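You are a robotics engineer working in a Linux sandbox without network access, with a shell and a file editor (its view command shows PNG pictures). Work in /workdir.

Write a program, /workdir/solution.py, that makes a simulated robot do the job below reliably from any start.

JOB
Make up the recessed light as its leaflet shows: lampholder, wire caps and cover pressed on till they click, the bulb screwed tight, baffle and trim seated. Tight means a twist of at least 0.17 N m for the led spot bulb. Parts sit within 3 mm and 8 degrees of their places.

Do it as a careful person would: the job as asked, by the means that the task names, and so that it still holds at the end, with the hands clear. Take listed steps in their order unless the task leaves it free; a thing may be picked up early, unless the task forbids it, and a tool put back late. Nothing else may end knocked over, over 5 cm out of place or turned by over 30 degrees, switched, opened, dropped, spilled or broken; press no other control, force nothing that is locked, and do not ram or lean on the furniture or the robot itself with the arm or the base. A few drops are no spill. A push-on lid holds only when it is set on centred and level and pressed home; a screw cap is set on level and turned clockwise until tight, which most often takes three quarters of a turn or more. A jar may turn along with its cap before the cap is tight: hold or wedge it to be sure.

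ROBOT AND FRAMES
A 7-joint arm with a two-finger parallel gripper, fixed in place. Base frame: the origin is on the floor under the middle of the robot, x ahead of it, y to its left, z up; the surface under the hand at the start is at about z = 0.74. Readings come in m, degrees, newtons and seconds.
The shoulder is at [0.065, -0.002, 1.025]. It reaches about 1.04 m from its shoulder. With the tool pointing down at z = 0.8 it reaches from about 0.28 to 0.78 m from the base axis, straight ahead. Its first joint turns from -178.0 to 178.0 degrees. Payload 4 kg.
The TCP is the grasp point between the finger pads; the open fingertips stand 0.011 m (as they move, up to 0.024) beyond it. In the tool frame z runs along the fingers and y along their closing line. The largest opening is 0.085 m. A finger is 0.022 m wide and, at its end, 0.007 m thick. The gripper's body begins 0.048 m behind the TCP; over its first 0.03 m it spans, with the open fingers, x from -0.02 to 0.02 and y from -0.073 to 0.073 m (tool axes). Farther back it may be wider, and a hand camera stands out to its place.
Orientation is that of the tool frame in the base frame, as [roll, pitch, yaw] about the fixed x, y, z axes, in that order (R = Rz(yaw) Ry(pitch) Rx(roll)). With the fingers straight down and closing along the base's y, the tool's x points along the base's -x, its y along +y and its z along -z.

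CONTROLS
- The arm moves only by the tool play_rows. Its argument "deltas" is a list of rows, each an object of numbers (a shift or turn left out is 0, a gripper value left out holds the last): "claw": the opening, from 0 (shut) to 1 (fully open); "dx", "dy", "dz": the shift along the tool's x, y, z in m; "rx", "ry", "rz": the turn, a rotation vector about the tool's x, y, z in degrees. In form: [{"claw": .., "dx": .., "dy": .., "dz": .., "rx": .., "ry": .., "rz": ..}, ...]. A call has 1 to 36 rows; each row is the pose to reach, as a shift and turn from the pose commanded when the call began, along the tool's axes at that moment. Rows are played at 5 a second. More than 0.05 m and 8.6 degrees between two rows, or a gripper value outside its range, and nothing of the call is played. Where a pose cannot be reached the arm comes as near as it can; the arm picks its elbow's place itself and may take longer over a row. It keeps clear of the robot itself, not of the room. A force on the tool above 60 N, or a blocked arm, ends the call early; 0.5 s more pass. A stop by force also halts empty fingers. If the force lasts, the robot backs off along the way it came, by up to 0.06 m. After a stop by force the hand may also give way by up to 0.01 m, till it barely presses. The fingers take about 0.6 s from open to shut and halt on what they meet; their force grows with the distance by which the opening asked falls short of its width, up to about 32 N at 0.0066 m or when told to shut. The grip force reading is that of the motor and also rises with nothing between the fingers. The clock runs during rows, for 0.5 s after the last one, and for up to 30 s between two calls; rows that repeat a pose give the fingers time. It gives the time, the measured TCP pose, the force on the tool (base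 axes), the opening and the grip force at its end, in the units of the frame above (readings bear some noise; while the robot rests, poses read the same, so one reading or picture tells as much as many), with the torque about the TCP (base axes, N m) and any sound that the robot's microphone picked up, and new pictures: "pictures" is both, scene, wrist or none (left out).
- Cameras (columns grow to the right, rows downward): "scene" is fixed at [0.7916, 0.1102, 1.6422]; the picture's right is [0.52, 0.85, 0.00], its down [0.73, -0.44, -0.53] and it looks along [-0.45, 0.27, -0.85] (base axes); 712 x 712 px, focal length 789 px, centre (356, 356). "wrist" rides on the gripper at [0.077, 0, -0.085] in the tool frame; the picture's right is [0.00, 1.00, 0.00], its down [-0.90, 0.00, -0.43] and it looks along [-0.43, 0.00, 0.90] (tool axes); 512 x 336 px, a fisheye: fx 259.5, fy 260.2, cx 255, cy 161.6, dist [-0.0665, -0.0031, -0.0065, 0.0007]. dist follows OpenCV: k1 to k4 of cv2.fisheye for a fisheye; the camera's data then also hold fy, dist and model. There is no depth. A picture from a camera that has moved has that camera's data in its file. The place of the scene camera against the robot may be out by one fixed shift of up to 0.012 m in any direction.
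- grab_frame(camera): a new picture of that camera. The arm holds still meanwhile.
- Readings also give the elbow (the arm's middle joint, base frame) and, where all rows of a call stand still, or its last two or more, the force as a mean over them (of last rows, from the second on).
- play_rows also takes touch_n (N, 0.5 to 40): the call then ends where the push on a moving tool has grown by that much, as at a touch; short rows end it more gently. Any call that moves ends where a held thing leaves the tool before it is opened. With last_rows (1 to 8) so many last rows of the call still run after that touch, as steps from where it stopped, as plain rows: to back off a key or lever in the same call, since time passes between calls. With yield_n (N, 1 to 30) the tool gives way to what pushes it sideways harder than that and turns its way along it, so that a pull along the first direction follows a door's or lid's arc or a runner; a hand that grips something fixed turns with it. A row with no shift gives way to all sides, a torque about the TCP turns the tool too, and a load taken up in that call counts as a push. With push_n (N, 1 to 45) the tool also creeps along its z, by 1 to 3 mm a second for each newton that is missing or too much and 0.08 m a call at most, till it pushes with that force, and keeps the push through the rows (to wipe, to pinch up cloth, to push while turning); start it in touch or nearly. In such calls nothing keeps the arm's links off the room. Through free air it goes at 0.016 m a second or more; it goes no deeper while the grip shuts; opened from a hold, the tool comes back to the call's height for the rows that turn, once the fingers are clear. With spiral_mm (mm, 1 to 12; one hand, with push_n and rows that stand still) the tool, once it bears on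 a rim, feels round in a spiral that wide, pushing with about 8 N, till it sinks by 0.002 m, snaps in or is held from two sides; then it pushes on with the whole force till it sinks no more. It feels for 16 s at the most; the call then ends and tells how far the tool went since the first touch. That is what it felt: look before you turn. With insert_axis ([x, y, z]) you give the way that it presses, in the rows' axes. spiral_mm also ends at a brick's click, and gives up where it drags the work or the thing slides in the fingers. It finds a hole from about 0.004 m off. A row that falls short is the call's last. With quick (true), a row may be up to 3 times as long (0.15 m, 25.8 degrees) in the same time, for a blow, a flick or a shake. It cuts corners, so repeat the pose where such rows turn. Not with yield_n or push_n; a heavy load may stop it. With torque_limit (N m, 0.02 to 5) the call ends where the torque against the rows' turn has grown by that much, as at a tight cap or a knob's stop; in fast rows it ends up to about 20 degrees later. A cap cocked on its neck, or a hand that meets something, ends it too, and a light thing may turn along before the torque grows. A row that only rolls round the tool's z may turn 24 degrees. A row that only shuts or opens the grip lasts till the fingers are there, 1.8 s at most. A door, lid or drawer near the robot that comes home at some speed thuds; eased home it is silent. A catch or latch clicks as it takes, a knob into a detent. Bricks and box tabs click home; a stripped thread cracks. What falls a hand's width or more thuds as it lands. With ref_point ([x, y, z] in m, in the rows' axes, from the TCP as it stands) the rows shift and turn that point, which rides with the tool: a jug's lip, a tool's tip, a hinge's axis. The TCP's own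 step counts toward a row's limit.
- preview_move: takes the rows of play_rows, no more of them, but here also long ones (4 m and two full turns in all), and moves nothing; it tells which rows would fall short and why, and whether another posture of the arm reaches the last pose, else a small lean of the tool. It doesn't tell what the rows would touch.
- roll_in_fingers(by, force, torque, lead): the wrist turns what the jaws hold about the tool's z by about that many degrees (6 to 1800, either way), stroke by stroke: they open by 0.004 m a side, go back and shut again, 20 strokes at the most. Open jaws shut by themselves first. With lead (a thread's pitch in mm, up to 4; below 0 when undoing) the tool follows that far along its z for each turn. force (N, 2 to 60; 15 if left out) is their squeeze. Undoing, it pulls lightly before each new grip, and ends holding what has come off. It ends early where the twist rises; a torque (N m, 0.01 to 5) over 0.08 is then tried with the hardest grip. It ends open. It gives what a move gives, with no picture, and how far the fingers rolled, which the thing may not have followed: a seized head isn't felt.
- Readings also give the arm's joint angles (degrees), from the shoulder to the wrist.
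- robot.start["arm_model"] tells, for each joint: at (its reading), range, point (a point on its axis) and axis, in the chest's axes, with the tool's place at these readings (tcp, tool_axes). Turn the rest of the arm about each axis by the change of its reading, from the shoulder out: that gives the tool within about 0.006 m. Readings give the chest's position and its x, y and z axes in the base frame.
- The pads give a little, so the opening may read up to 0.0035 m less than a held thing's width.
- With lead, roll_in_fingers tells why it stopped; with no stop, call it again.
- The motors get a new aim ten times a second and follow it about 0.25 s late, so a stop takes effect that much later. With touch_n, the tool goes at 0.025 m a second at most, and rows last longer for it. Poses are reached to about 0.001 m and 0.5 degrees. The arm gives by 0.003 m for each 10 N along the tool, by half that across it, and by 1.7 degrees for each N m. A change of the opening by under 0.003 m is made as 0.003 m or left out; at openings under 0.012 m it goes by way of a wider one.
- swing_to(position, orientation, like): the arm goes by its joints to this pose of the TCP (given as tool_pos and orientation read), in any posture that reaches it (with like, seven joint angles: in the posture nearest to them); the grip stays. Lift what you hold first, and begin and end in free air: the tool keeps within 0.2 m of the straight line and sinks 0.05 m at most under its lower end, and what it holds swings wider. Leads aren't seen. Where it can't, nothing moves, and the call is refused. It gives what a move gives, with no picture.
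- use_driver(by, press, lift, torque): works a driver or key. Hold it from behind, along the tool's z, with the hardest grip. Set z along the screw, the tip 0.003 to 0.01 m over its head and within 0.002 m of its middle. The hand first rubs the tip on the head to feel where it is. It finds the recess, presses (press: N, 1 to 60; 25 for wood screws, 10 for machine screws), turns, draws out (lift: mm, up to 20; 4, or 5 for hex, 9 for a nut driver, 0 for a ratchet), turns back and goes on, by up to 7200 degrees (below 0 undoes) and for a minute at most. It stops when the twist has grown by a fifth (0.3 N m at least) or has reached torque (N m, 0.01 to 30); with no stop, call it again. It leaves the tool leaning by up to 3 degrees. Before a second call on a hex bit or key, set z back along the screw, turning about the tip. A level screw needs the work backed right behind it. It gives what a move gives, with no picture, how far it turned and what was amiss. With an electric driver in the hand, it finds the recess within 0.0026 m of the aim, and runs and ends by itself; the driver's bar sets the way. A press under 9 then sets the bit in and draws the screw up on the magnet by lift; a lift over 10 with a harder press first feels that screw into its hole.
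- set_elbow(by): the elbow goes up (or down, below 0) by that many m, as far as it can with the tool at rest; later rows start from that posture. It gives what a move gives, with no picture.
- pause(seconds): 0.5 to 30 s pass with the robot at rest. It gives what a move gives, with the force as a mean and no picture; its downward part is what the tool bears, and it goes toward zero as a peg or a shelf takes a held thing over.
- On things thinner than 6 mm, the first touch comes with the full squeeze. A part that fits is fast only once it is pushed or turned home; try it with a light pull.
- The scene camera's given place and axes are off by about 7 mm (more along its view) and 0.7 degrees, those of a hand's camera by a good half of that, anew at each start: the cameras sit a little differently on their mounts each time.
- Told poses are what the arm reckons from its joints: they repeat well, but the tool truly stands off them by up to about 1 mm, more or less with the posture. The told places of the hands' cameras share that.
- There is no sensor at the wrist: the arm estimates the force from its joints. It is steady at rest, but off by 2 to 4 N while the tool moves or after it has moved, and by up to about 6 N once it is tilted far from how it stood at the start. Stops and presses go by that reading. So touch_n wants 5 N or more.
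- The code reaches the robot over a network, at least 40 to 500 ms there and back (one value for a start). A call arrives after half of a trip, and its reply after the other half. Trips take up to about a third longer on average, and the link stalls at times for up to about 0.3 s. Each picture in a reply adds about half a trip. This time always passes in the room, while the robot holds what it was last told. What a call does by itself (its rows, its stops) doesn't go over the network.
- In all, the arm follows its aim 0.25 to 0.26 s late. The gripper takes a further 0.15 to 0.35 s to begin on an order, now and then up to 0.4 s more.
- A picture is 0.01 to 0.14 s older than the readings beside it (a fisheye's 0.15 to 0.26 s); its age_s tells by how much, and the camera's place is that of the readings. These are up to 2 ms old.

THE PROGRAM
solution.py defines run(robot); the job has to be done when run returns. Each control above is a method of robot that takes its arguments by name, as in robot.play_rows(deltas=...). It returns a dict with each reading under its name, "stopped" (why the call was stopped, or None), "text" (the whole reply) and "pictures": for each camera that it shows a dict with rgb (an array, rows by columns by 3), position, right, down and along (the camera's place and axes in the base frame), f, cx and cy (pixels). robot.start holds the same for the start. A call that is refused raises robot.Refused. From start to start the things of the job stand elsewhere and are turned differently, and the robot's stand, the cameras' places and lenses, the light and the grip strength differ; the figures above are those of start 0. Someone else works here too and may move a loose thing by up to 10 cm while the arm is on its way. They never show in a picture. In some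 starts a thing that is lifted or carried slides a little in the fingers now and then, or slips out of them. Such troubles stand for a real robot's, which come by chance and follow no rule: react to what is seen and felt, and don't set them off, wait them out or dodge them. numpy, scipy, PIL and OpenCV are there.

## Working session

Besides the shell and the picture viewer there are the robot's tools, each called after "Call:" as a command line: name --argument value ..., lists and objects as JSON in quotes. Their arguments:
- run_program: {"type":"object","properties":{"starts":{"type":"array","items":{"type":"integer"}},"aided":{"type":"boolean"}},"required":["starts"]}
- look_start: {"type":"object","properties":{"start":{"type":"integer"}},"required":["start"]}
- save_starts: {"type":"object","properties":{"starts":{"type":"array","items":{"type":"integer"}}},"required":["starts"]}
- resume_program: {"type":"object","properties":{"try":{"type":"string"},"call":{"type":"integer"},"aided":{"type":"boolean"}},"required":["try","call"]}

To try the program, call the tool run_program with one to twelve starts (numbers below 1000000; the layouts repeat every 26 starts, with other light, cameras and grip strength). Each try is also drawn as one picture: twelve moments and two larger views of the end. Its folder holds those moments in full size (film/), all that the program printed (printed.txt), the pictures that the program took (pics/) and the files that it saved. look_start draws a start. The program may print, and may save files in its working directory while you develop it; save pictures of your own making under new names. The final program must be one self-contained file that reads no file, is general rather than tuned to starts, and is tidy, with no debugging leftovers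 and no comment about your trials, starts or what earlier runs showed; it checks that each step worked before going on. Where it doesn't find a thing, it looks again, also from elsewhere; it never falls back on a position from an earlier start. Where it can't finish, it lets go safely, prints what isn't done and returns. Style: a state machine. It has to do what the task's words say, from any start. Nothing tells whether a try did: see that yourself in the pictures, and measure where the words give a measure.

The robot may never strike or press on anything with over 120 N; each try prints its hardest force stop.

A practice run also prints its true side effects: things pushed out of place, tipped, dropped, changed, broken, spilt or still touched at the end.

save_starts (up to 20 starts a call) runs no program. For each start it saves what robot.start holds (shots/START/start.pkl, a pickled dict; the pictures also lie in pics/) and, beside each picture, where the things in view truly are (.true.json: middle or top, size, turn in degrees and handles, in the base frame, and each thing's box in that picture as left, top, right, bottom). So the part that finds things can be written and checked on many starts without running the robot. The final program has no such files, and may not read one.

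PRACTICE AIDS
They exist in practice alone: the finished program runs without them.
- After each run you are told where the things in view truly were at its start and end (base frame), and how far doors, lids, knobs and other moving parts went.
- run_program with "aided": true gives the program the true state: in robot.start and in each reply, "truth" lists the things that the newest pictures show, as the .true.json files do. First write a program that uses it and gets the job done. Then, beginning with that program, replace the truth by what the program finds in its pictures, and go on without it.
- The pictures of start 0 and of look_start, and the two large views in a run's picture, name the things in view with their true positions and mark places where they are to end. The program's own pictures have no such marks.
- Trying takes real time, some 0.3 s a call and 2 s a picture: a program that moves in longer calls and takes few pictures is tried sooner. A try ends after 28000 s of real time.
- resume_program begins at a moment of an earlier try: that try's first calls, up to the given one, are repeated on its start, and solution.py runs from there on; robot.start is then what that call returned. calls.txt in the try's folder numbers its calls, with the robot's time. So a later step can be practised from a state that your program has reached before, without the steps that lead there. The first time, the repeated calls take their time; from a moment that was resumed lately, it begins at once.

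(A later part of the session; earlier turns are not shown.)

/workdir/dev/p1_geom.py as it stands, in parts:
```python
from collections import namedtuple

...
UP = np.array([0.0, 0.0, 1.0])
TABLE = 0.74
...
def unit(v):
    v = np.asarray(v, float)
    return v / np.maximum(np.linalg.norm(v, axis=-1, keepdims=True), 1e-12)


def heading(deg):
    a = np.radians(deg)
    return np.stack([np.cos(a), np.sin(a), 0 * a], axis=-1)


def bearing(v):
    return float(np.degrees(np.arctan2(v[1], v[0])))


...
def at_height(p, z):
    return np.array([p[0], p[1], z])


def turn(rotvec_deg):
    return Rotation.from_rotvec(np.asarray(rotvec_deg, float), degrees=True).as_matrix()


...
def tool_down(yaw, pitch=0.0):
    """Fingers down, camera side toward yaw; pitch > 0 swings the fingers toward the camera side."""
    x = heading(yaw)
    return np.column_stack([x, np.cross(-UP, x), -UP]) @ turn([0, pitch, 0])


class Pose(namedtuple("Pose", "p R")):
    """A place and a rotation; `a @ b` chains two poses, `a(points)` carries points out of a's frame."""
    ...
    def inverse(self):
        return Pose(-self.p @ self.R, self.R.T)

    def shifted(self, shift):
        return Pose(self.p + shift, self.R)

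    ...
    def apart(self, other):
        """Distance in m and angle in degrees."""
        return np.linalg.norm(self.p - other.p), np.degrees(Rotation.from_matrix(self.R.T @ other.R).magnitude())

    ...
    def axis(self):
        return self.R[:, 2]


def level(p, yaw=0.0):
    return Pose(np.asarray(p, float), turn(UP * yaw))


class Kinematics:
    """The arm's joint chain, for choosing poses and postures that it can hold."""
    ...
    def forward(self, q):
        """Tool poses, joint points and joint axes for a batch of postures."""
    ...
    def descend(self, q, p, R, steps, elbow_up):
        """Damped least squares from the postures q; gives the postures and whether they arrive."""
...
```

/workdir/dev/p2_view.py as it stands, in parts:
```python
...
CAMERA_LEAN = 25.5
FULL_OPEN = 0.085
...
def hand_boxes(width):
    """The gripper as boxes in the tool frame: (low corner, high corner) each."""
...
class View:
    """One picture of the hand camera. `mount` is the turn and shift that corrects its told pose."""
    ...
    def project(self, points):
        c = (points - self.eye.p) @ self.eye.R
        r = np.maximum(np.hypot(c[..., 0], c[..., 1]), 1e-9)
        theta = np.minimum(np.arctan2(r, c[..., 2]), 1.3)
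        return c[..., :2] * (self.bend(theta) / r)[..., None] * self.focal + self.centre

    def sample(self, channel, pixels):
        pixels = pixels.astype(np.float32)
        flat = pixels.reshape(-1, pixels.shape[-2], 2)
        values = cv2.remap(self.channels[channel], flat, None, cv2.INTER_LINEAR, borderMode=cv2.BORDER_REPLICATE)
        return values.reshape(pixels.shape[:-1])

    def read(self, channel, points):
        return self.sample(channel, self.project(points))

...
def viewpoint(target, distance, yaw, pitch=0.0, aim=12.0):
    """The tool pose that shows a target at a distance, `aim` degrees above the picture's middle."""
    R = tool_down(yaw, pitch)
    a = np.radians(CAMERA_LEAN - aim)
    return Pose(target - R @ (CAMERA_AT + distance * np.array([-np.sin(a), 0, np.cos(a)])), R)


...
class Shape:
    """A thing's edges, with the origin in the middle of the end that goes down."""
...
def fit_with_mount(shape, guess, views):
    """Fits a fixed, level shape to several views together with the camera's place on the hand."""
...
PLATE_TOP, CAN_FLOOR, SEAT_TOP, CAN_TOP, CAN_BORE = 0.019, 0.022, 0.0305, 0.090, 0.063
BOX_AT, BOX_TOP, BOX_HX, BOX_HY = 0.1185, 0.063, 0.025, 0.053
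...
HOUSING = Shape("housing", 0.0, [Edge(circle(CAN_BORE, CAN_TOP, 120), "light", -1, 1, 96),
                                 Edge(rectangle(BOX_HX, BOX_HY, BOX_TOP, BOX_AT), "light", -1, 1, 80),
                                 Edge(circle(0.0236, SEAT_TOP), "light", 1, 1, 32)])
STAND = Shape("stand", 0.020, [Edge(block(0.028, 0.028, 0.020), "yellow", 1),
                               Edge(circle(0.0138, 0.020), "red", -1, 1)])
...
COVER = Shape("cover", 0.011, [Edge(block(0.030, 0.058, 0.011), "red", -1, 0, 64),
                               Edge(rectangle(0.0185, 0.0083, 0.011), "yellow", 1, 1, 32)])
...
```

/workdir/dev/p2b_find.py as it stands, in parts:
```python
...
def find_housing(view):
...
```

View /tmp/m.png

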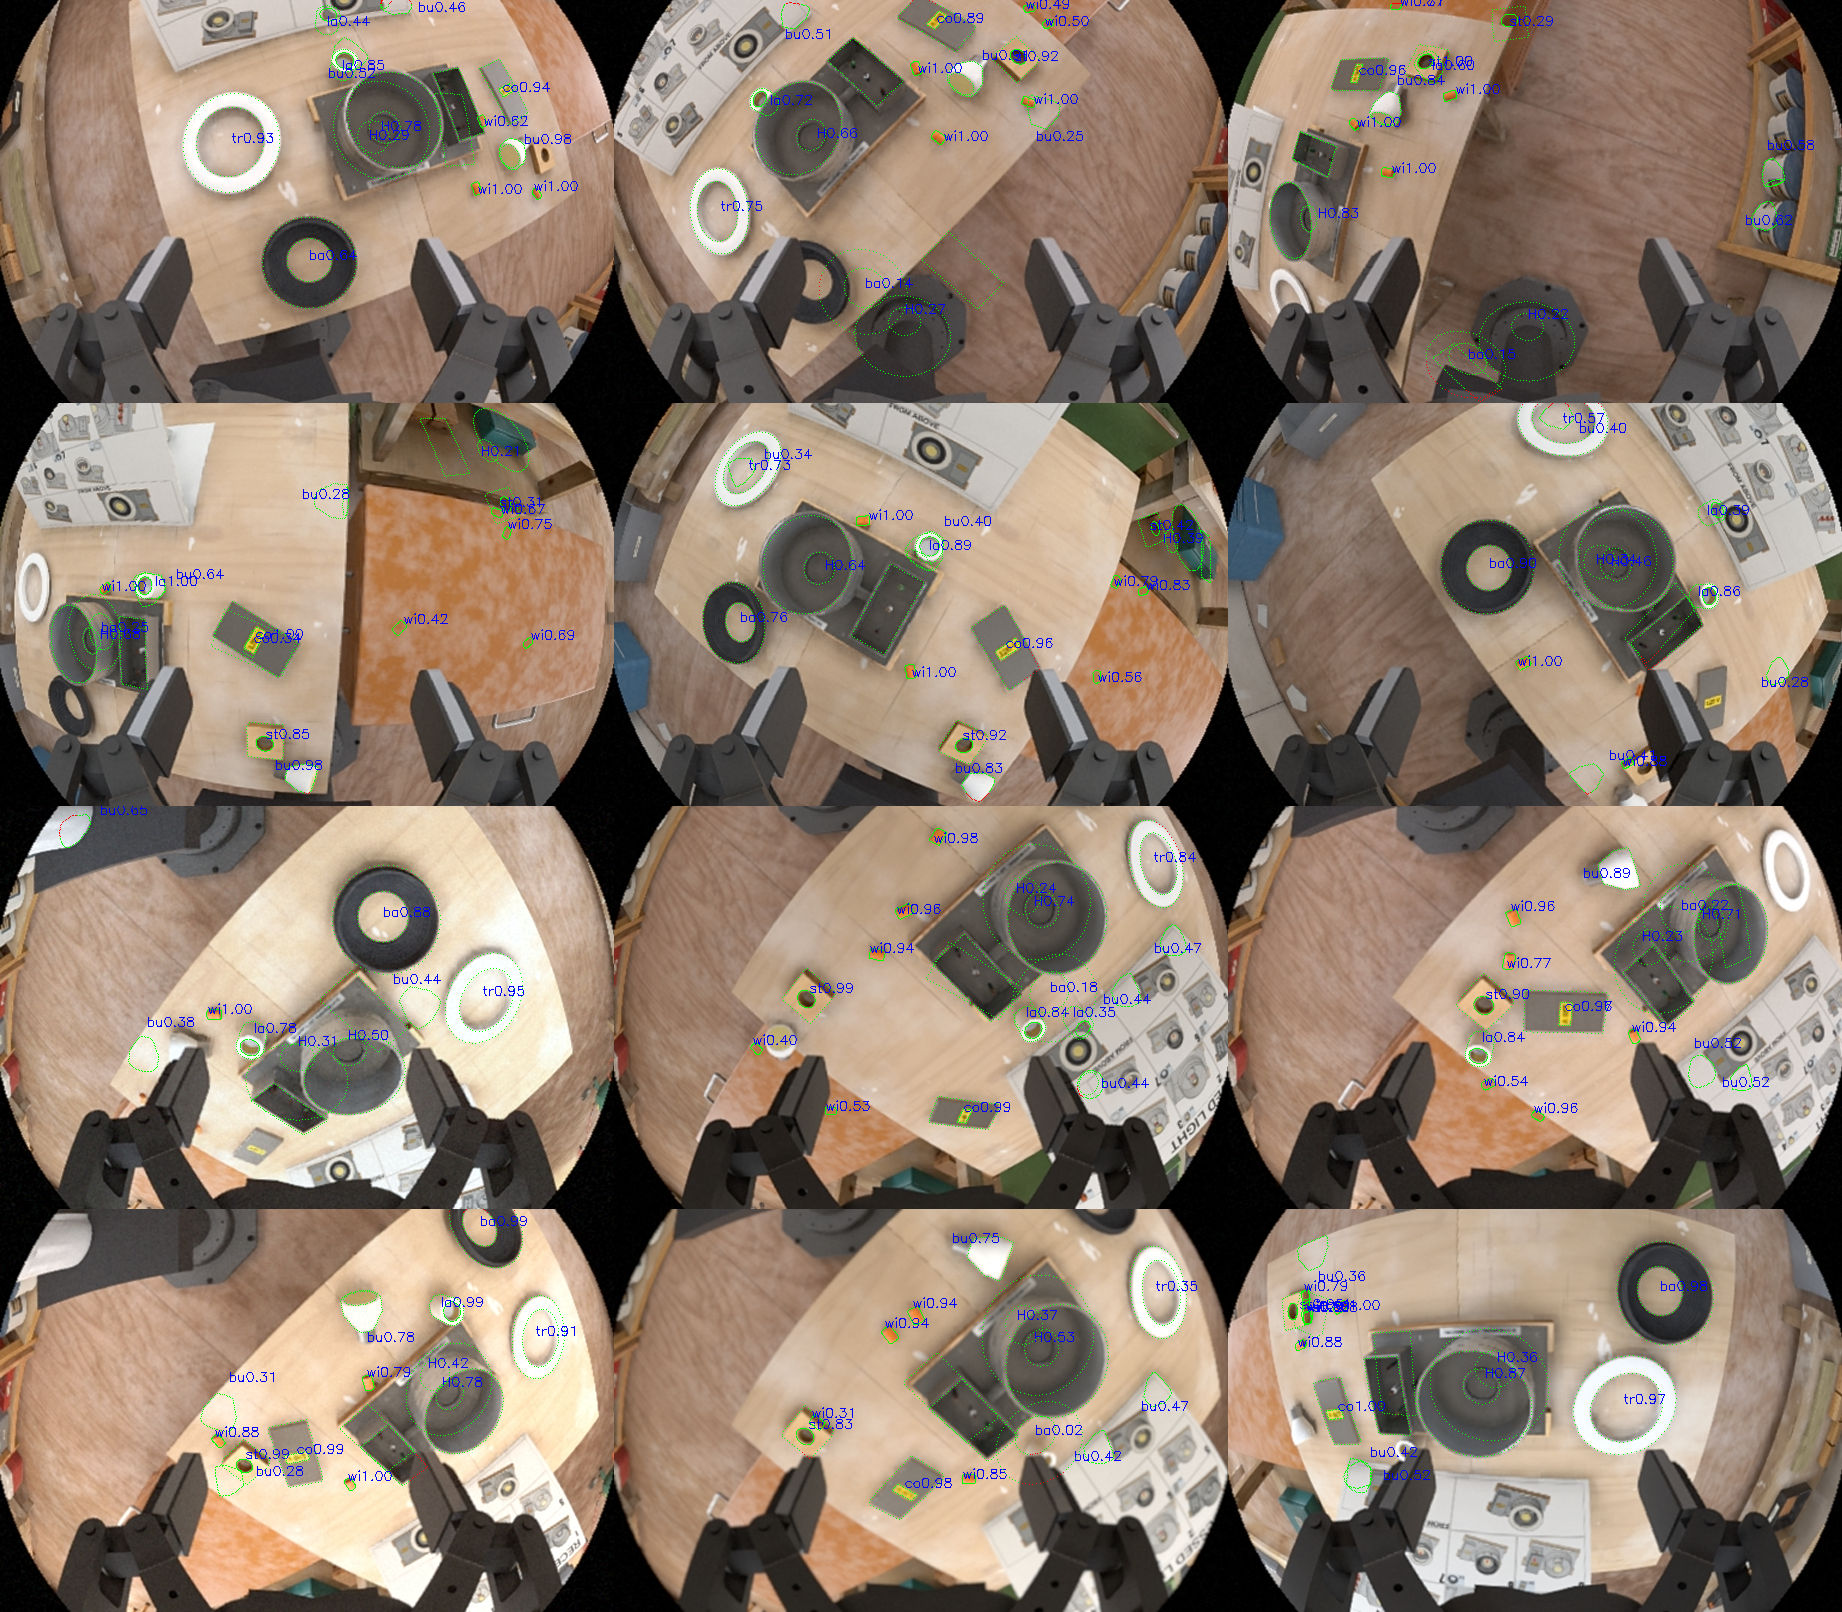

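```bash
cd /workdir; cat > dev/p3_arm.py <<'EOF'


# ---------------------------------------------------------------- room to move

class Solid(namedtuple("Solid", "pose hx hy radius top wall", defaults=(0.0,))):
    """An upright prism with a rounded rectangle for its plan; with `wall`, only its wall of that thickness."""

    def gap(self, points):
        q = np.abs((points - self.pose.p) @ self.pose.R[:, :2]) - (self.hx, self.hy)
        side = np.linalg.norm(np.maximum(q, 0), axis=-1) + np.minimum(q.max(-1), 0) - self.radius
        if self.wall:
            side = np.abs(side + self.wall / 2) - self.wall / 2
        above = points[..., 2] - self.top
        return np.hypot(np.maximum(side, 0), np.maximum(above, 0)) + np.minimum(np.maximum(side, above), 0)


def solids_of(shape, pose):
    """What a thing puts in the hand's way."""
    if shape is HOUSING:
        box = pose @ level([BOX_AT, 0, 0])
        return [Solid(pose @ level([0.035, 0, 0]), 0.125, 0.079, 0, TABLE + PLATE_TOP),
                Solid(pose, 0, 0, CAN_BORE + 0.003, TABLE + CAN_TOP, 0.003),
                Solid(pose, 0, 0, 0.0236, TABLE + SEAT_TOP, 0.004),
                Solid(box, BOX_HX + 0.002, BOX_HY + 0.002, 0, TABLE + BOX_TOP, 0.002)]
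    if shape is LEAFLET:
        return [Solid(pose @ level([0, 0.1 + 0.5 * rise * LEAFLET_SLOPE, 0]), 0.22, 0.11 - 0.5 * rise * LEAFLET_SLOPE,
                      0, TABLE + rise + 0.045) for rise in np.arange(0, LEAFLET.height, 0.045)]
    points = pose(shape.hull)
    top = points[:, 2].max()
    if shape in (STAND, COVER) or abs(pose.axis[2]) < 0.9:
        centre, size, yaw = cv2.minAreaRect(points[:, :2].astype(np.float32) * 1000)
        outer = Solid(level(at_height(centre, 0) / 1000, yaw), size[0] / 2000, size[1] / 2000, 0, top)
        return [outer]
    return [Solid(level(pose(shape.middle)), 0, 0, np.linalg.norm(shape.hull[:, :2], axis=1).max(), top)]


@lru_cache(maxsize=64)
def hand_points(millimetres):
    """Points all over the gripper's surface, closest together on the fingers."""
    points = []
    for low, high in hand_boxes(millimetres / 1000):
        spacing = 0.004 if high[2] > 0 else 0.009 if high[2] > -0.08 else 0.02
        lines = [np.linspace(a, b, int(np.ceil((b - a) / spacing)) + 1) for a, b in zip(low, high)]
        grid = np.stack(np.meshgrid(*lines), axis=-1).reshape(-1, 3)
        points.append(grid[(np.isclose(grid, low) | np.isclose(grid, high)).any(1)])
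    return np.vstack(points)


def hand(width):
    return hand_points(int(round(width * 1000)))


def clearance(points, poses, solids, ample=0.03):
    """For each pose, the least gap between the points that ride on it and the solids."""
    if not len(poses):
        return np.zeros(0)
    world = (points @ np.array([pose.R.T for pose in poses]) + np.array([pose.p for pose in poses])[:, None])
    least = np.full(len(poses), ample)
    for solid in solids:
        span = np.hypot(solid.hx, solid.hy) + solid.radius + ample
        near = ((world[..., 2] < solid.top + ample) & (np.abs(world[..., 0] - solid.pose.p[0]) < span)
                & (np.abs(world[..., 1] - solid.pose.p[1]) < span))
        np.minimum.at(least, np.nonzero(near)[0], solid.gap(world[near]))
    return least


def between(a, b, count):
    """Poses on the straight way from a to b, both included."""
    twist = Rotation.from_matrix(b.R @ a.R.T).as_rotvec(degrees=True)
    return [Pose(a.p + k * (b.p - a.p), turn(k * twist) @ a.R) for k in np.linspace(0, 1, count)]


# ---------------------------------------------------------------- the arm

class Fault(Exception):
    """A step did not work out; the job goes on from a fresh look."""


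CRUISE = TABLE + 0.135
TABLE_TOP = Solid(level([0, 0, 0]), 2.0, 2.0, 0, TABLE)


class Arm:
    """Moves the tool, keeping the hand, the arm and what it holds clear of the known solids."""

    def __init__(self, robot):
        self.robot = robot
        self.kin = Kinematics(robot.start)
        self.mount = np.zeros(6)
        self.solids = []
        self.load = np.zeros((0, 3))
        self.note(robot.start)

    def note(self, reply):
        LOG(reply)
        self.reply = reply
        self.pose = Pose(np.array(reply["tool_pos"]),
                         Rotation.from_euler("xyz", reply["orientation"], degrees=True).as_matrix())
        self.joints = np.array(reply["joint angles"])
        self.width = reply["grip_width"]
        self.force = np.array(reply["force"])
        return reply

    def look(self, name=""):
        reply = self.robot.grab_frame(camera="wrist")
        SAVE(name, reply, self)
        return View(reply["pictures"]["wrist"], self.pose, self.width, self.mount)

    def set_opening(self, width):
        return self.note(self.robot.play_rows(deltas=[{"claw": float(np.clip(width / FULL_OPEN, 0, 1))}]))

    def rows(self, goal, step):
        relative = self.pose.inverse() @ goal
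        distance, angle = self.pose.apart(goal)
        change = np.r_[relative.p, Rotation.from_matrix(relative.R).as_rotvec(degrees=True)]
        count = max(1, int(np.ceil(max(distance / step, angle / 6))))
        return [dict(zip(("dx", "dy", "dz", "rx", "ry", "rz"), (change * k / count).tolist()))
                for k in range(1, count + 1)]

    def line(self, goal, step=0.025, **options):
        """Goes straight to the goal, `step` m a row, unless something stops it."""
        for _ in range(6):
            rows = self.rows(goal, step)
            self.note(self.robot.play_rows(deltas=(rows + rows[-1:])[:36], **options))
            if len(rows) <= 36 or self.reply["stopped"]:
                break
        return self.reply

    def go(self, goal, step=0.025):
        """A straight move through free air, which has to arrive."""
        for _ in range(3):
            if self.line(goal, step)["stopped"]:
                raise Fault("a move was stopped: " + self.reply["stopped"])
            distance, angle = self.pose.apart(goal)
            if distance < 0.004 and angle < 2:
                return
        raise Fault("a pose was out of reach")

    def settle(self, goal, step=0.015):
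        """Like go, to a fraction of a millimetre."""
        self.go(goal, step)
        for _ in range(2):
            distance, angle = self.pose.apart(goal)
            if distance > 0.0004 or angle > 0.3:
                self.go(goal, step)

    def body(self):
        return np.vstack([hand(self.width), self.load])

    def links_clear(self, postures):
        """For each posture, whether the arm from the elbow to the wrist stays off the solids."""
        joints = self.kin.forward(postures)[2]
        points = np.concatenate([joints[:, 3:6] + k * (joints[:, 4:7] - joints[:, 3:6]) for k in (0, 0.5, 1)], axis=1)
        return np.min([solid.gap(points).min(1) for solid in self.solids + [TABLE_TOP]], axis=0) > 0.07

    def ease(self, poses):
        """For each pose, the margin in degrees with which the arm can hold it (below 0: it can't), and how."""
        postures, margin = self.kin.postures([pose.p for pose in poses], [pose.R for pose in poses])
        radius = np.array([np.hypot(*(pose.p - self.kin.foot)[:2]) for pose in poses])
        return np.where(self.links_clear(postures) & (radius > 0.18), margin, -99.0), postures

    def can_follow(self, goal):
        """Whether the joints can follow the straight way to the goal from where they are."""
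        distance, angle = self.pose.apart(goal)
        q = self.joints[None]
        for pose in between(self.pose, goal, 2 + int(max(distance / 0.04, angle / 10)))[1:]:
            q, arrived = self.kin.descend(q, pose.p[None], pose.R[None], 4, False)
            if not arrived[0] or self.kin.margin(q)[0] < 6 or not self.links_clear(q)[0]:
                return False
        return np.abs(q - self.ease([goal])[1]).max() < 25

    def way_is_clear(self, way, body):
        """Whether the way keeps 2 cm off everything, or at least comes no nearer than its ends."""
        gaps = clearance(body, way, self.solids + [TABLE_TOP])
        return gaps.min() >= min(0.02, gaps[0], gaps[-1]) - 0.0005

    def aloft(self, pose, body, extra=0.0):
        """A pose of the same attitude over everything on the table, drawn in if the reach asks for it."""
        rise = max(0.0, CRUISE + extra - pose(body)[:, 2].min())
        inward = unit(at_height(self.kin.foot - pose.p, 0))
        options = [pose.shifted(UP * rise + inward * k) for k in (0, 0.02, -0.03, 0.04, -0.06, 0.07, 0.1, 0.15, 0.2)]
        margin = self.ease(options)[0]
        good = [clear and m for clear, m in zip(clearance(body, options, self.solids) >= 0.02, np.clip(margin, -1, 10))]
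        return options[int(np.argmax(good))]

    def swing_is_clear(self, start, goal, body):
        postures = start + np.linspace(0, 1, 25)[:, None] * (goal - start)
        way = [Pose(p, R) for p, R in zip(*self.kin.forward(postures)[:2])]
        lowest = min(pose(body)[:, 2].min() for pose in way)
        return lowest > CRUISE - 0.015 and self.way_is_clear(way, body) and self.links_clear(postures).all()

    def swing(self, goal):
        posture = self.ease([goal])[1][0]
        try:
            self.note(self.robot.swing_to(
                position=goal.p.tolist(), like=posture.tolist(),
                orientation=Rotation.from_matrix(goal.R).as_euler("xyz", degrees=True).tolist()))
        except self.robot.Refused as refusal:
            NOTE("refused", refusal)
            return False
        if self.reply["stopped"]:
            raise Fault("a swing was stopped: " + self.reply["stopped"])
        return True

    def rise(self, extra=0.0):
        goal = self.aloft(self.pose, self.body(), extra)
        if self.pose.apart(goal)[0] > 0.003:
            self.go(goal)

    def travel(self, goal):
        """Takes the tool to the goal: straight if that is free, else over the top of everything."""
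        body = self.body()
        if self.way_is_clear(between(self.pose, goal, 16), body) and self.can_follow(goal):
            return self.go(goal)
        for extra in (0.0, 0.04, 0.08):
            start, end = self.aloft(self.pose, body, extra), self.aloft(goal, body, extra)
            if self.swing_is_clear(*self.ease([start, end])[1], body):
                self.rise(extra)
                if self.swing(end):
                    return self.go(goal)
        self.rise(0.04)
        for place in (self.pose.p, goal.p):
            side = bearing(place - self.kin.foot)
            self.swing(Pose(self.kin.foot + 0.45 * heading(side) + UP * (TABLE + 0.33), tool_down(side)))
        if not self.swing(self.aloft(goal, body, 0.04)):
            raise Fault("the arm found no way to a pose")
        return self.go(goal)

    def pick_viewpoint(self, target, distance, yaws=range(0, 360, 20), off=(0, 0, 0)):
        """A reachable pose with the camera over the target (or aside by `off`), near to the present posture."""
        poses, slant = [], []
        for yaw in yaws:
            for pitch, aim in ((0, 14), (12, 14), (25, 14), (25, 0), (40, 14), (50, 14), (-15, 14)):
                poses.append(viewpoint(target, distance, yaw, pitch, aim).shifted(np.asarray(off)))
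                slant.append(abs(CAMERA_LEAN - aim - pitch))
        margin, postures = self.ease(poses)
        gaps = clearance(self.body(), poses, self.solids + [TABLE_TOP])
        cost = (np.array(slant) + 0.08 * np.abs(postures - self.joints).max(1) + 2 * np.maximum(20 - margin, 0)
                + 1000 * ((margin < 8) | (gaps < 0.02)))
        return poses[np.argmin(cost)] if cost.min() < 1000 else None
EOF
sed -i 's/^from collections import namedtuple/from collections import namedtuple\nfrom functools import lru_cache/' dev/p1_geom.py
cat >> dev/p2_view.py <<'EOF'
# The leaflet's frame: on the table under the middle of its front edge, y toward its back.
LEAFLET_SLOPE = 0.5
LEAFLET = Shape("leaflet", 0.265, [], np.array([[x, z * LEAFLET_SLOPE, z] for x in (-0.21, 0.21) for z in (0, 0.265)]))
EOF
cat >> dev/p2b_find.py <<'EOF'


def find_leaflet(views, housing):
    """The leaflet's pose: where its lower part is grey paper and the strip round it is wood."""
    xs, zs = np.linspace(-0.195, 0.195, 9), (0.012, 0.03, 0.06)
    paper = np.array([[x, 0.008 * LEAFLET_SLOPE, 0.008] for x in xs]
                     + [[x, z * LEAFLET_SLOPE, z] for x in (-0.2, 0.2) for z in zs])
    wood = np.array([[x, -0.008, 0] for x in xs] + [[x, z * LEAFLET_SLOPE, z] for x in (-0.225, 0.225) for z in zs])
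    x, y = np.meshgrid(np.arange(-0.3, 0.35, 0.01), np.arange(0.12, 0.4, 0.007))
    shifts = np.stack([x, y, 0 * x], axis=-1).reshape(-1, 1, 3)
    best = (-np.inf, None)
    for yaw in range(-21, 22, 3):
        score = 0
        for points, sign in ((paper, -1), (wood, 1)):
            world = housing(shifts + level([0, 0, 0], yaw)(points))
            for view in views:
                pixels = view.project(world)
                warmth = view.sample("warm", pixels) / (view.sample("light", pixels) + 0.1)
                inside = (pixels[..., 1] > 0) & (pixels[..., 1] < view.centre[1] + 30)
                score = score + sign * (np.clip(warmth + 0.16, -0.1, 0.1) * inside).sum(1)
        if score.max() > best[0]:
            best = (score.max(), housing @ level(shifts[np.argmax(score), 0], yaw))
    return best[1]
EOF
cat > dev/dbg.py <<'EOF'


import pickle as _pk
_n = [0]
def LOG(reply, tag=""):
    keep = [l for l in reply["text"].split("\n") if not l.startswith(("chest", "elbow", "joints allow"))]
    open("log.txt", "a").write(tag + " | ".join(keep).replace("joint angles","q").replace("orientation","o").replace("tool_pos","p").replace("grip_","") + "\n")
def NOTE(*a):
    with np.printoptions(precision=4, suppress=True, linewidth=200):
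        open("log.txt", "a").write("## " + " ".join(("%.4f" % x if isinstance(x, float) else str(x)) for x in a) + "\n")
def SAVE(name, reply, arm):
    _n[0] += 1
    pic = list(reply["pictures"].values())[0]
    f = f"v{_n[0]:03d}_{name.replace(' ','')}.pkl"
    NOTE("pic", f)
    _pk.dump(dict(pic=pic, p=arm.pose.p, R=arm.pose.R, mount=arm.mount.copy(), width=arm.width, truth=reply.get("truth")), open(f, "wb"))
EOF
cat > dev/x1.py <<'EOF'

def run(robot):
    a=Arm(robot)
    c=robot.start['pictures']['scene']
    hit=c['position']+c['along']*(TABLE-c['position'][2])/c['along'][2]
    az=bearing(hit-a.kin.foot)
    offs=[-39,-13,13] 
    if bearing(a.pose.p-a.kin.foot)>az-13: offs=offs[::-1]
    a.go(Pose(at_height(a.pose.p,max(a.pose.p[2],1.09)),a.pose.R))
    V=[]
    for o in offs:
        a.swing(viewpoint(a.kin.foot+0.5*heading(az+o)+TABLE*UP,0.46,az+o,CAMERA_LEAN,0)); V.append(a.look('survey'))
    H=max((f for v in V for f in find_housing(v)),key=lambda f:f.quality).pose
    L=find_leaflet(V,H)
    a.solids=solids_of(HOUSING,H)+solids_of(LEAFLET,L)
    side=bearing(H.p-a.kin.foot)
    for off,tgt,d in ((-135,[0.05,0,0.07],0.23),(-45,[0.10,0,0.06],0.19),(45,[0.02,0,0.08],0.2),(135,[0.06,0,0.06],0.23)):
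        vp=a.pick_viewpoint(H(tgt),d,[side+off+k for k in (-20,0,20)])
        if vp is None: print('no housing view',off); continue
        a.travel(vp); V.append(a.look('housing'))
    f,a.mount=fit_with_mount(HOUSING,H,V)
    NOTE('H',f.pose.p,bearing(f.pose.R[:,0]),f.quality,a.mount)
    T=[t for t in robot.start['truth'] if 'leaflet' not in t['name']]
    a.solids.append(Solid(level([0,0,0]),2,2,0,TABLE+0.05))
    for t in sorted(T,key=lambda t:bearing(np.array(t['centre'])-a.kin.foot)):
        vp=a.pick_viewpoint(np.array(t['centre']),0.2) or a.pick_viewpoint(np.array(t['centre']),0.26)
        if vp is None: print('no view',t['name']); continue
        a.travel(vp); a.look(t['name'].split()[-1])
EOF
cat > dev/mk.sh <<'EOF'
cd /workdir; cat dev/p1_geom.py dev/p2_view.py dev/p2b_find.py dev/p3_arm.py dev/dbg.py "$@" > solution.py; python3 -c "import ast;ast.parse(open('solution.py').read())"
EOF
sh dev/mk.sh dev/x1.py
```

```text
(no output)
```

Call:
run_program --starts '[0,3,6]' --aided true

```text
start 0: the program ran to its end; ended at 62 s after 37 calls; force stops 0; side effects: none; picture: runs/007_start0/film.png
truly, at the start (base frame, m): light baffle middle [0.198, 0.374, 0.758], turned -52.0 degrees; light trim ring middle [0.145, 0.576, 0.749], turned -8.0 degrees; porcelain lampholder middle [0.341, 0.632, 0.759], turned -124.0 degrees; led spot bulb middle [0.597, 0.422, 0.76], turned 10.0 degrees; push-on wire cap middle [0.544, 0.486, 0.747], turned -115.0 degrees; push-on wire cap middle [0.489, 0.387, 0.747], turned 100.0 degrees; push-on wire cap middle [0.632, 0.329, 0.747], turned 121.0 degrees; splice cover middle [0.633, 0.527, 0.745], turned -171.0 degrees
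truly, at the end (base frame, m): light baffle middle [0.198, 0.374, 0.758], turned -52.0 degrees; light trim ring middle [0.145, 0.576, 0.749], turned -8.0 degrees; porcelain lampholder middle [0.341, 0.632, 0.759], turned -124.0 degrees; led spot bulb middle [0.597, 0.422, 0.76], turned 10.0 degrees; push-on wire cap middle [0.544, 0.486, 0.747], turned -115.0 degrees; push-on wire cap middle [0.489, 0.387, 0.747], turned 100.0 degrees; push-on wire cap middle [0.632, 0.329, 0.747], turned 121.0 degrees; splice cover middle [0.633, 0.527, 0.745], turned -171.0 degrees; recessed light leaflet middle [0.3, 0.816, 0.873], turned -2.0 degrees

start 3: the program ran to its end; ended at 64 s after 34 calls; force stops 0; side effects: none; picture: runs/007_start3/film.png
truly, at the start (base frame, m): light baffle middle [0.208, 0.541, 0.758], turned 178.0 degrees; light trim ring middle [0.314, 0.719, 0.749], turned -52.0 degrees; porcelain lampholder middle [0.522, 0.336, 0.759], turned -89.0 degrees; led spot bulb middle [0.438, 0.268, 0.76], turned 32.0 degrees; push-on wire cap middle [0.671, 0.336, 0.747], turned 25.0 degrees; push-on wire cap middle [0.379, 0.351, 0.747], turned 154.0 degrees; push-on wire cap middle [0.492, 0.219, 0.747], turned -88.0 degrees; splice cover middle [0.755, 0.435, 0.745], turned -76.0 degrees
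truly, at the end (base frame, m): light baffle middle [0.208, 0.541, 0.758], turned 178.0 degrees; light trim ring middle [0.314, 0.719, 0.749], turned -52.0 degrees; porcelain lampholder middle [0.522, 0.336, 0.759], turned -89.0 degrees; led spot bulb middle [0.438, 0.268, 0.76], turned 32.0 degrees; push-on wire cap middle [0.671, 0.336, 0.747], turned 25.0 degrees; push-on wire cap middle [0.379, 0.351, 0.747], turned 154.0 degrees; push-on wire cap middle [0.492, 0.219, 0.747], turned -88.0 degrees; splice cover middle [0.755, 0.435, 0.745], turned -76.0 degrees

start 6: the program ran to its end; ended at 64 s after 36 calls; force stops 0; side effects: none; picture: runs/007_start6/film.png
truly, at the start (base frame, m): light baffle middle [0.32, 0.488, 0.758], turned 178.0 degrees; light trim ring middle [0.554, 0.627, 0.749], turned -166.0 degrees; porcelain lampholder middle [0.569, 0.266, 0.759], turned -13.0 degrees; led spot bulb middle [0.284, 0.029, 0.76], turned 85.0 degrees; push-on wire cap middle [0.404, 0.204, 0.747], turned 41.0 degrees; push-on wire cap middle [0.283, 0.346, 0.747], turned -7.0 degrees; push-on wire cap middle [0.561, 0.371, 0.747], turned -59.0 degrees; splice cover middle [0.501, 0.094, 0.745], turned -28.0 degrees
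truly, at the end (base frame, m): light baffle middle [0.32, 0.488, 0.758], turned 178.0 degrees; light trim ring middle [0.554, 0.627, 0.749], turned -166.0 degrees; porcelain lampholder middle [0.569, 0.266, 0.759], turned -13.0 degrees; led spot bulb middle [0.284, 0.029, 0.76], turned 85.0 degrees; push-on wire cap middle [0.283, 0.346, 0.747], turned -7.0 degrees; splice cover middle [0.501, 0.094, 0.745], turned -28.0 degrees; recessed light leaflet middle [0.771, 0.413, 0.873], turned -93.0 degrees
```

```bash
cd /workdir; ls; ls dev runs; wc -l dev/*.py; cat dev/p1_geom.py
```

```text
dev
pics
runs
shots
solution.py
start0
dev:
base.py
dbg.py
lib.py
meas.py
meas3.py
mk.sh
mont.py
p1_geom.py
p2_view.py
p2b_find.py
p3_arm.py
x1.py

runs:
003_start0
004_start0
004_start6
005_start0
006_start0
007_start0
007_start3
007_start6
   37 dev/base.py
   16 dev/dbg.py
   25 dev/lib.py
   57 dev/meas.py
   29 dev/meas3.py
   17 dev/mont.py
  151 dev/p1_geom.py
  282 dev/p2_view.py
  170 dev/p2b_find.py
  240 dev/p3_arm.py
   28 dev/x1.py
 1052 total
from collections import namedtuple
from functools import lru_cache

import cv2
import numpy as np
from scipy.ndimage import gaussian_filter1d
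from scipy.spatial.transform import Rotation

UP = np.array([0.0, 0.0, 1.0])
TABLE = 0.74


# ---------------------------------------------------------------- geometry

def unit(v):
    v = np.asarray(v, float)
    return v / np.maximum(np.linalg.norm(v, axis=-1, keepdims=True), 1e-12)


def heading(deg):
    a = np.radians(deg)
    return np.stack([np.cos(a), np.sin(a), 0 * a], axis=-1)


def bearing(v):
    return float(np.degrees(np.arctan2(v[1], v[0])))


def wrap(deg, period=360.0):
    return (deg + period / 2) % period - period / 2


def at_height(p, z):
    return np.array([p[0], p[1], z])


def turn(rotvec_deg):
    return Rotation.from_rotvec(np.asarray(rotvec_deg, float), degrees=True).as_matrix()


def angle_between(a, b):
    return float(np.degrees(np.arccos(np.clip(unit(a) @ unit(b), -1, 1))))


def tool_down(yaw, pitch=0.0):
    """Fingers down, camera side toward yaw; pitch > 0 swings the fingers toward the camera side."""
    x = heading(yaw)
    return np.column_stack([x, np.cross(-UP, x), -UP]) @ turn([0, pitch, 0])


class Pose(namedtuple("Pose", "p R")):
    """A place and a rotation; `a @ b` chains two poses, `a(points)` carries points out of a's frame."""

    def __call__(self, points):
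        return self.p + np.asarray(points, float) @ self.R.T

    def __matmul__(self, other):
        return Pose(self(other.p), self.R @ other.R)

    def inverse(self):
        return Pose(-self.p @ self.R, self.R.T)

    def shifted(self, shift):
        return Pose(self.p + shift, self.R)

    def turned(self, R, pivot):
        return Pose(pivot + R @ (self.p - pivot), R @ self.R)

    def apart(self, other):
        """Distance in m and angle in degrees."""
        return np.linalg.norm(self.p - other.p), np.degrees(Rotation.from_matrix(self.R.T @ other.R).magnitude())

    @property
    def axis(self):
        return self.R[:, 2]


def level(p, yaw=0.0):
    return Pose(np.asarray(p, float), turn(UP * yaw))


class Kinematics:
    """The arm's joint chain, for choosing poses and postures that it can hold."""

    def __init__(self, start):
        model = start["arm_model"]
        chest, axes = np.array(start["chest position"]), np.array(start["chest axes"]).T
        self.rest = np.array(model["at"])
        self.range = np.array(model["range"])
        self.points = chest + np.array(model["point"]) @ axes.T
        self.axes = unit(np.array(model["axis"]) @ axes.T)
        self.tcp = chest + axes @ np.array(model["tcp"])
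        self.tool = axes @ np.array(model["tool_axes"]).T
        self.foot = at_height(self.points[0], 0.0)

    def forward(self, q):
        """Tool poses, joint points and joint axes for a batch of postures."""
        R = np.tile(np.eye(3), (len(q), 1, 1))
        t = np.zeros((len(q), 3))
        points, axes = [], []
        for j, (point, axis) in enumerate(zip(self.points, self.axes)):
            points.append(R @ point + t)
            axes.append(R @ axis)
            a = np.radians(q[:, j] - self.rest[j])[:, None, None]
            K = np.cross(np.eye(3), axis)
            R = R @ (np.eye(3) + np.sin(a) * K + (1 - np.cos(a)) * (K @ K))
            t = points[-1] - R @ point
        return R @ self.tcp + t, R @ self.tool, np.stack(points, 1), np.stack(axes, 1)

    def descend(self, q, p, R, steps, elbow_up):
        """Damped least squares from the postures q; gives the postures and whether they arrive."""
        q = q.copy()
        for step in range(steps + 1):
            tcp, tool, points, axes = self.forward(q)
            twist = Rotation.from_matrix(R @ tool.transpose(0, 2, 1)).as_rotvec()
            error = np.hstack([p - tcp, 0.3 * twist])
            if step == steps:
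                return q, np.linalg.norm(error, axis=1) < 0.002
            J = np.concatenate([np.cross(axes, tcp[:, None] - points), 0.3 * axes], 2).transpose(0, 2, 1)
            if elbow_up:
                J[:, :, 2] = 0
            Jt = J.transpose(0, 2, 1)
            dq = np.degrees(Jt @ np.linalg.solve(J @ Jt + 2e-4 * np.eye(6), error[..., None]))[..., 0]
            q += dq / np.maximum(1, np.abs(dq).max(1, keepdims=True) / 25)

    def postures(self, p, R):
        """The best elbow-up posture for each pose, and its margin in degrees (below 0: out of reach)."""
        p, R = np.reshape(p, (-1, 3)), np.reshape(R, (-1, 3, 3))
        wrist = p - 0.31 * R[:, :, 2] - self.foot
        reach, rise = np.hypot(wrist[:, 0], wrist[:, 1]), wrist[:, 2] - self.points[1, 2]
        upper, fore = (np.linalg.norm(self.points[k + 2] - self.points[k]) for k in (1, 3))
        span = np.hypot(reach, rise)
        bend = np.arccos(np.clip((span ** 2 - upper ** 2 - fore ** 2) / (2 * upper * fore), -1, 0.99))
        lean = np.arctan2(reach, rise) - np.arctan2(fore * np.sin(bend), upper + fore * np.cos(bend))
        swivel = np.arctan2(wrist[:, 1], wrist[:, 0]) + np.arcsin(np.minimum(0.02 / reach, 1))
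        q = np.degrees(np.column_stack([swivel, lean, 0 * lean, bend, np.zeros((len(p), 3))]))
        straight = self.forward(q)[1]
        a, b, c = Rotation.from_matrix(straight.transpose(0, 2, 1) @ R).as_euler("ZYZ", degrees=True).T
        both = np.vstack([np.column_stack([q[:, :4], -a + flip, sign * -b, -c + flip])
                          for flip, sign in ((0, 1), (180, -1))])
        both, arrived = self.descend(both, np.vstack([p, p]), np.vstack([R, R]), 7, True)
        both = wrap(both)
        margin = np.where(arrived, self.margin(both), -99.0)
        best = np.argmax((np.minimum(margin, 25) - 0.02 * np.abs(both[:, 4])).reshape(2, -1), axis=0)
        pick = best * len(p) + np.arange(len(p))
        return both[pick], margin[pick]

    def margin(self, q):
        """Degrees left to the nearest joint limit or straight wrist."""
        limits = np.minimum(q - self.range[:, 0], self.range[:, 1] - q).min(1)
        return np.minimum(limits, np.abs(q[:, 5]))
```

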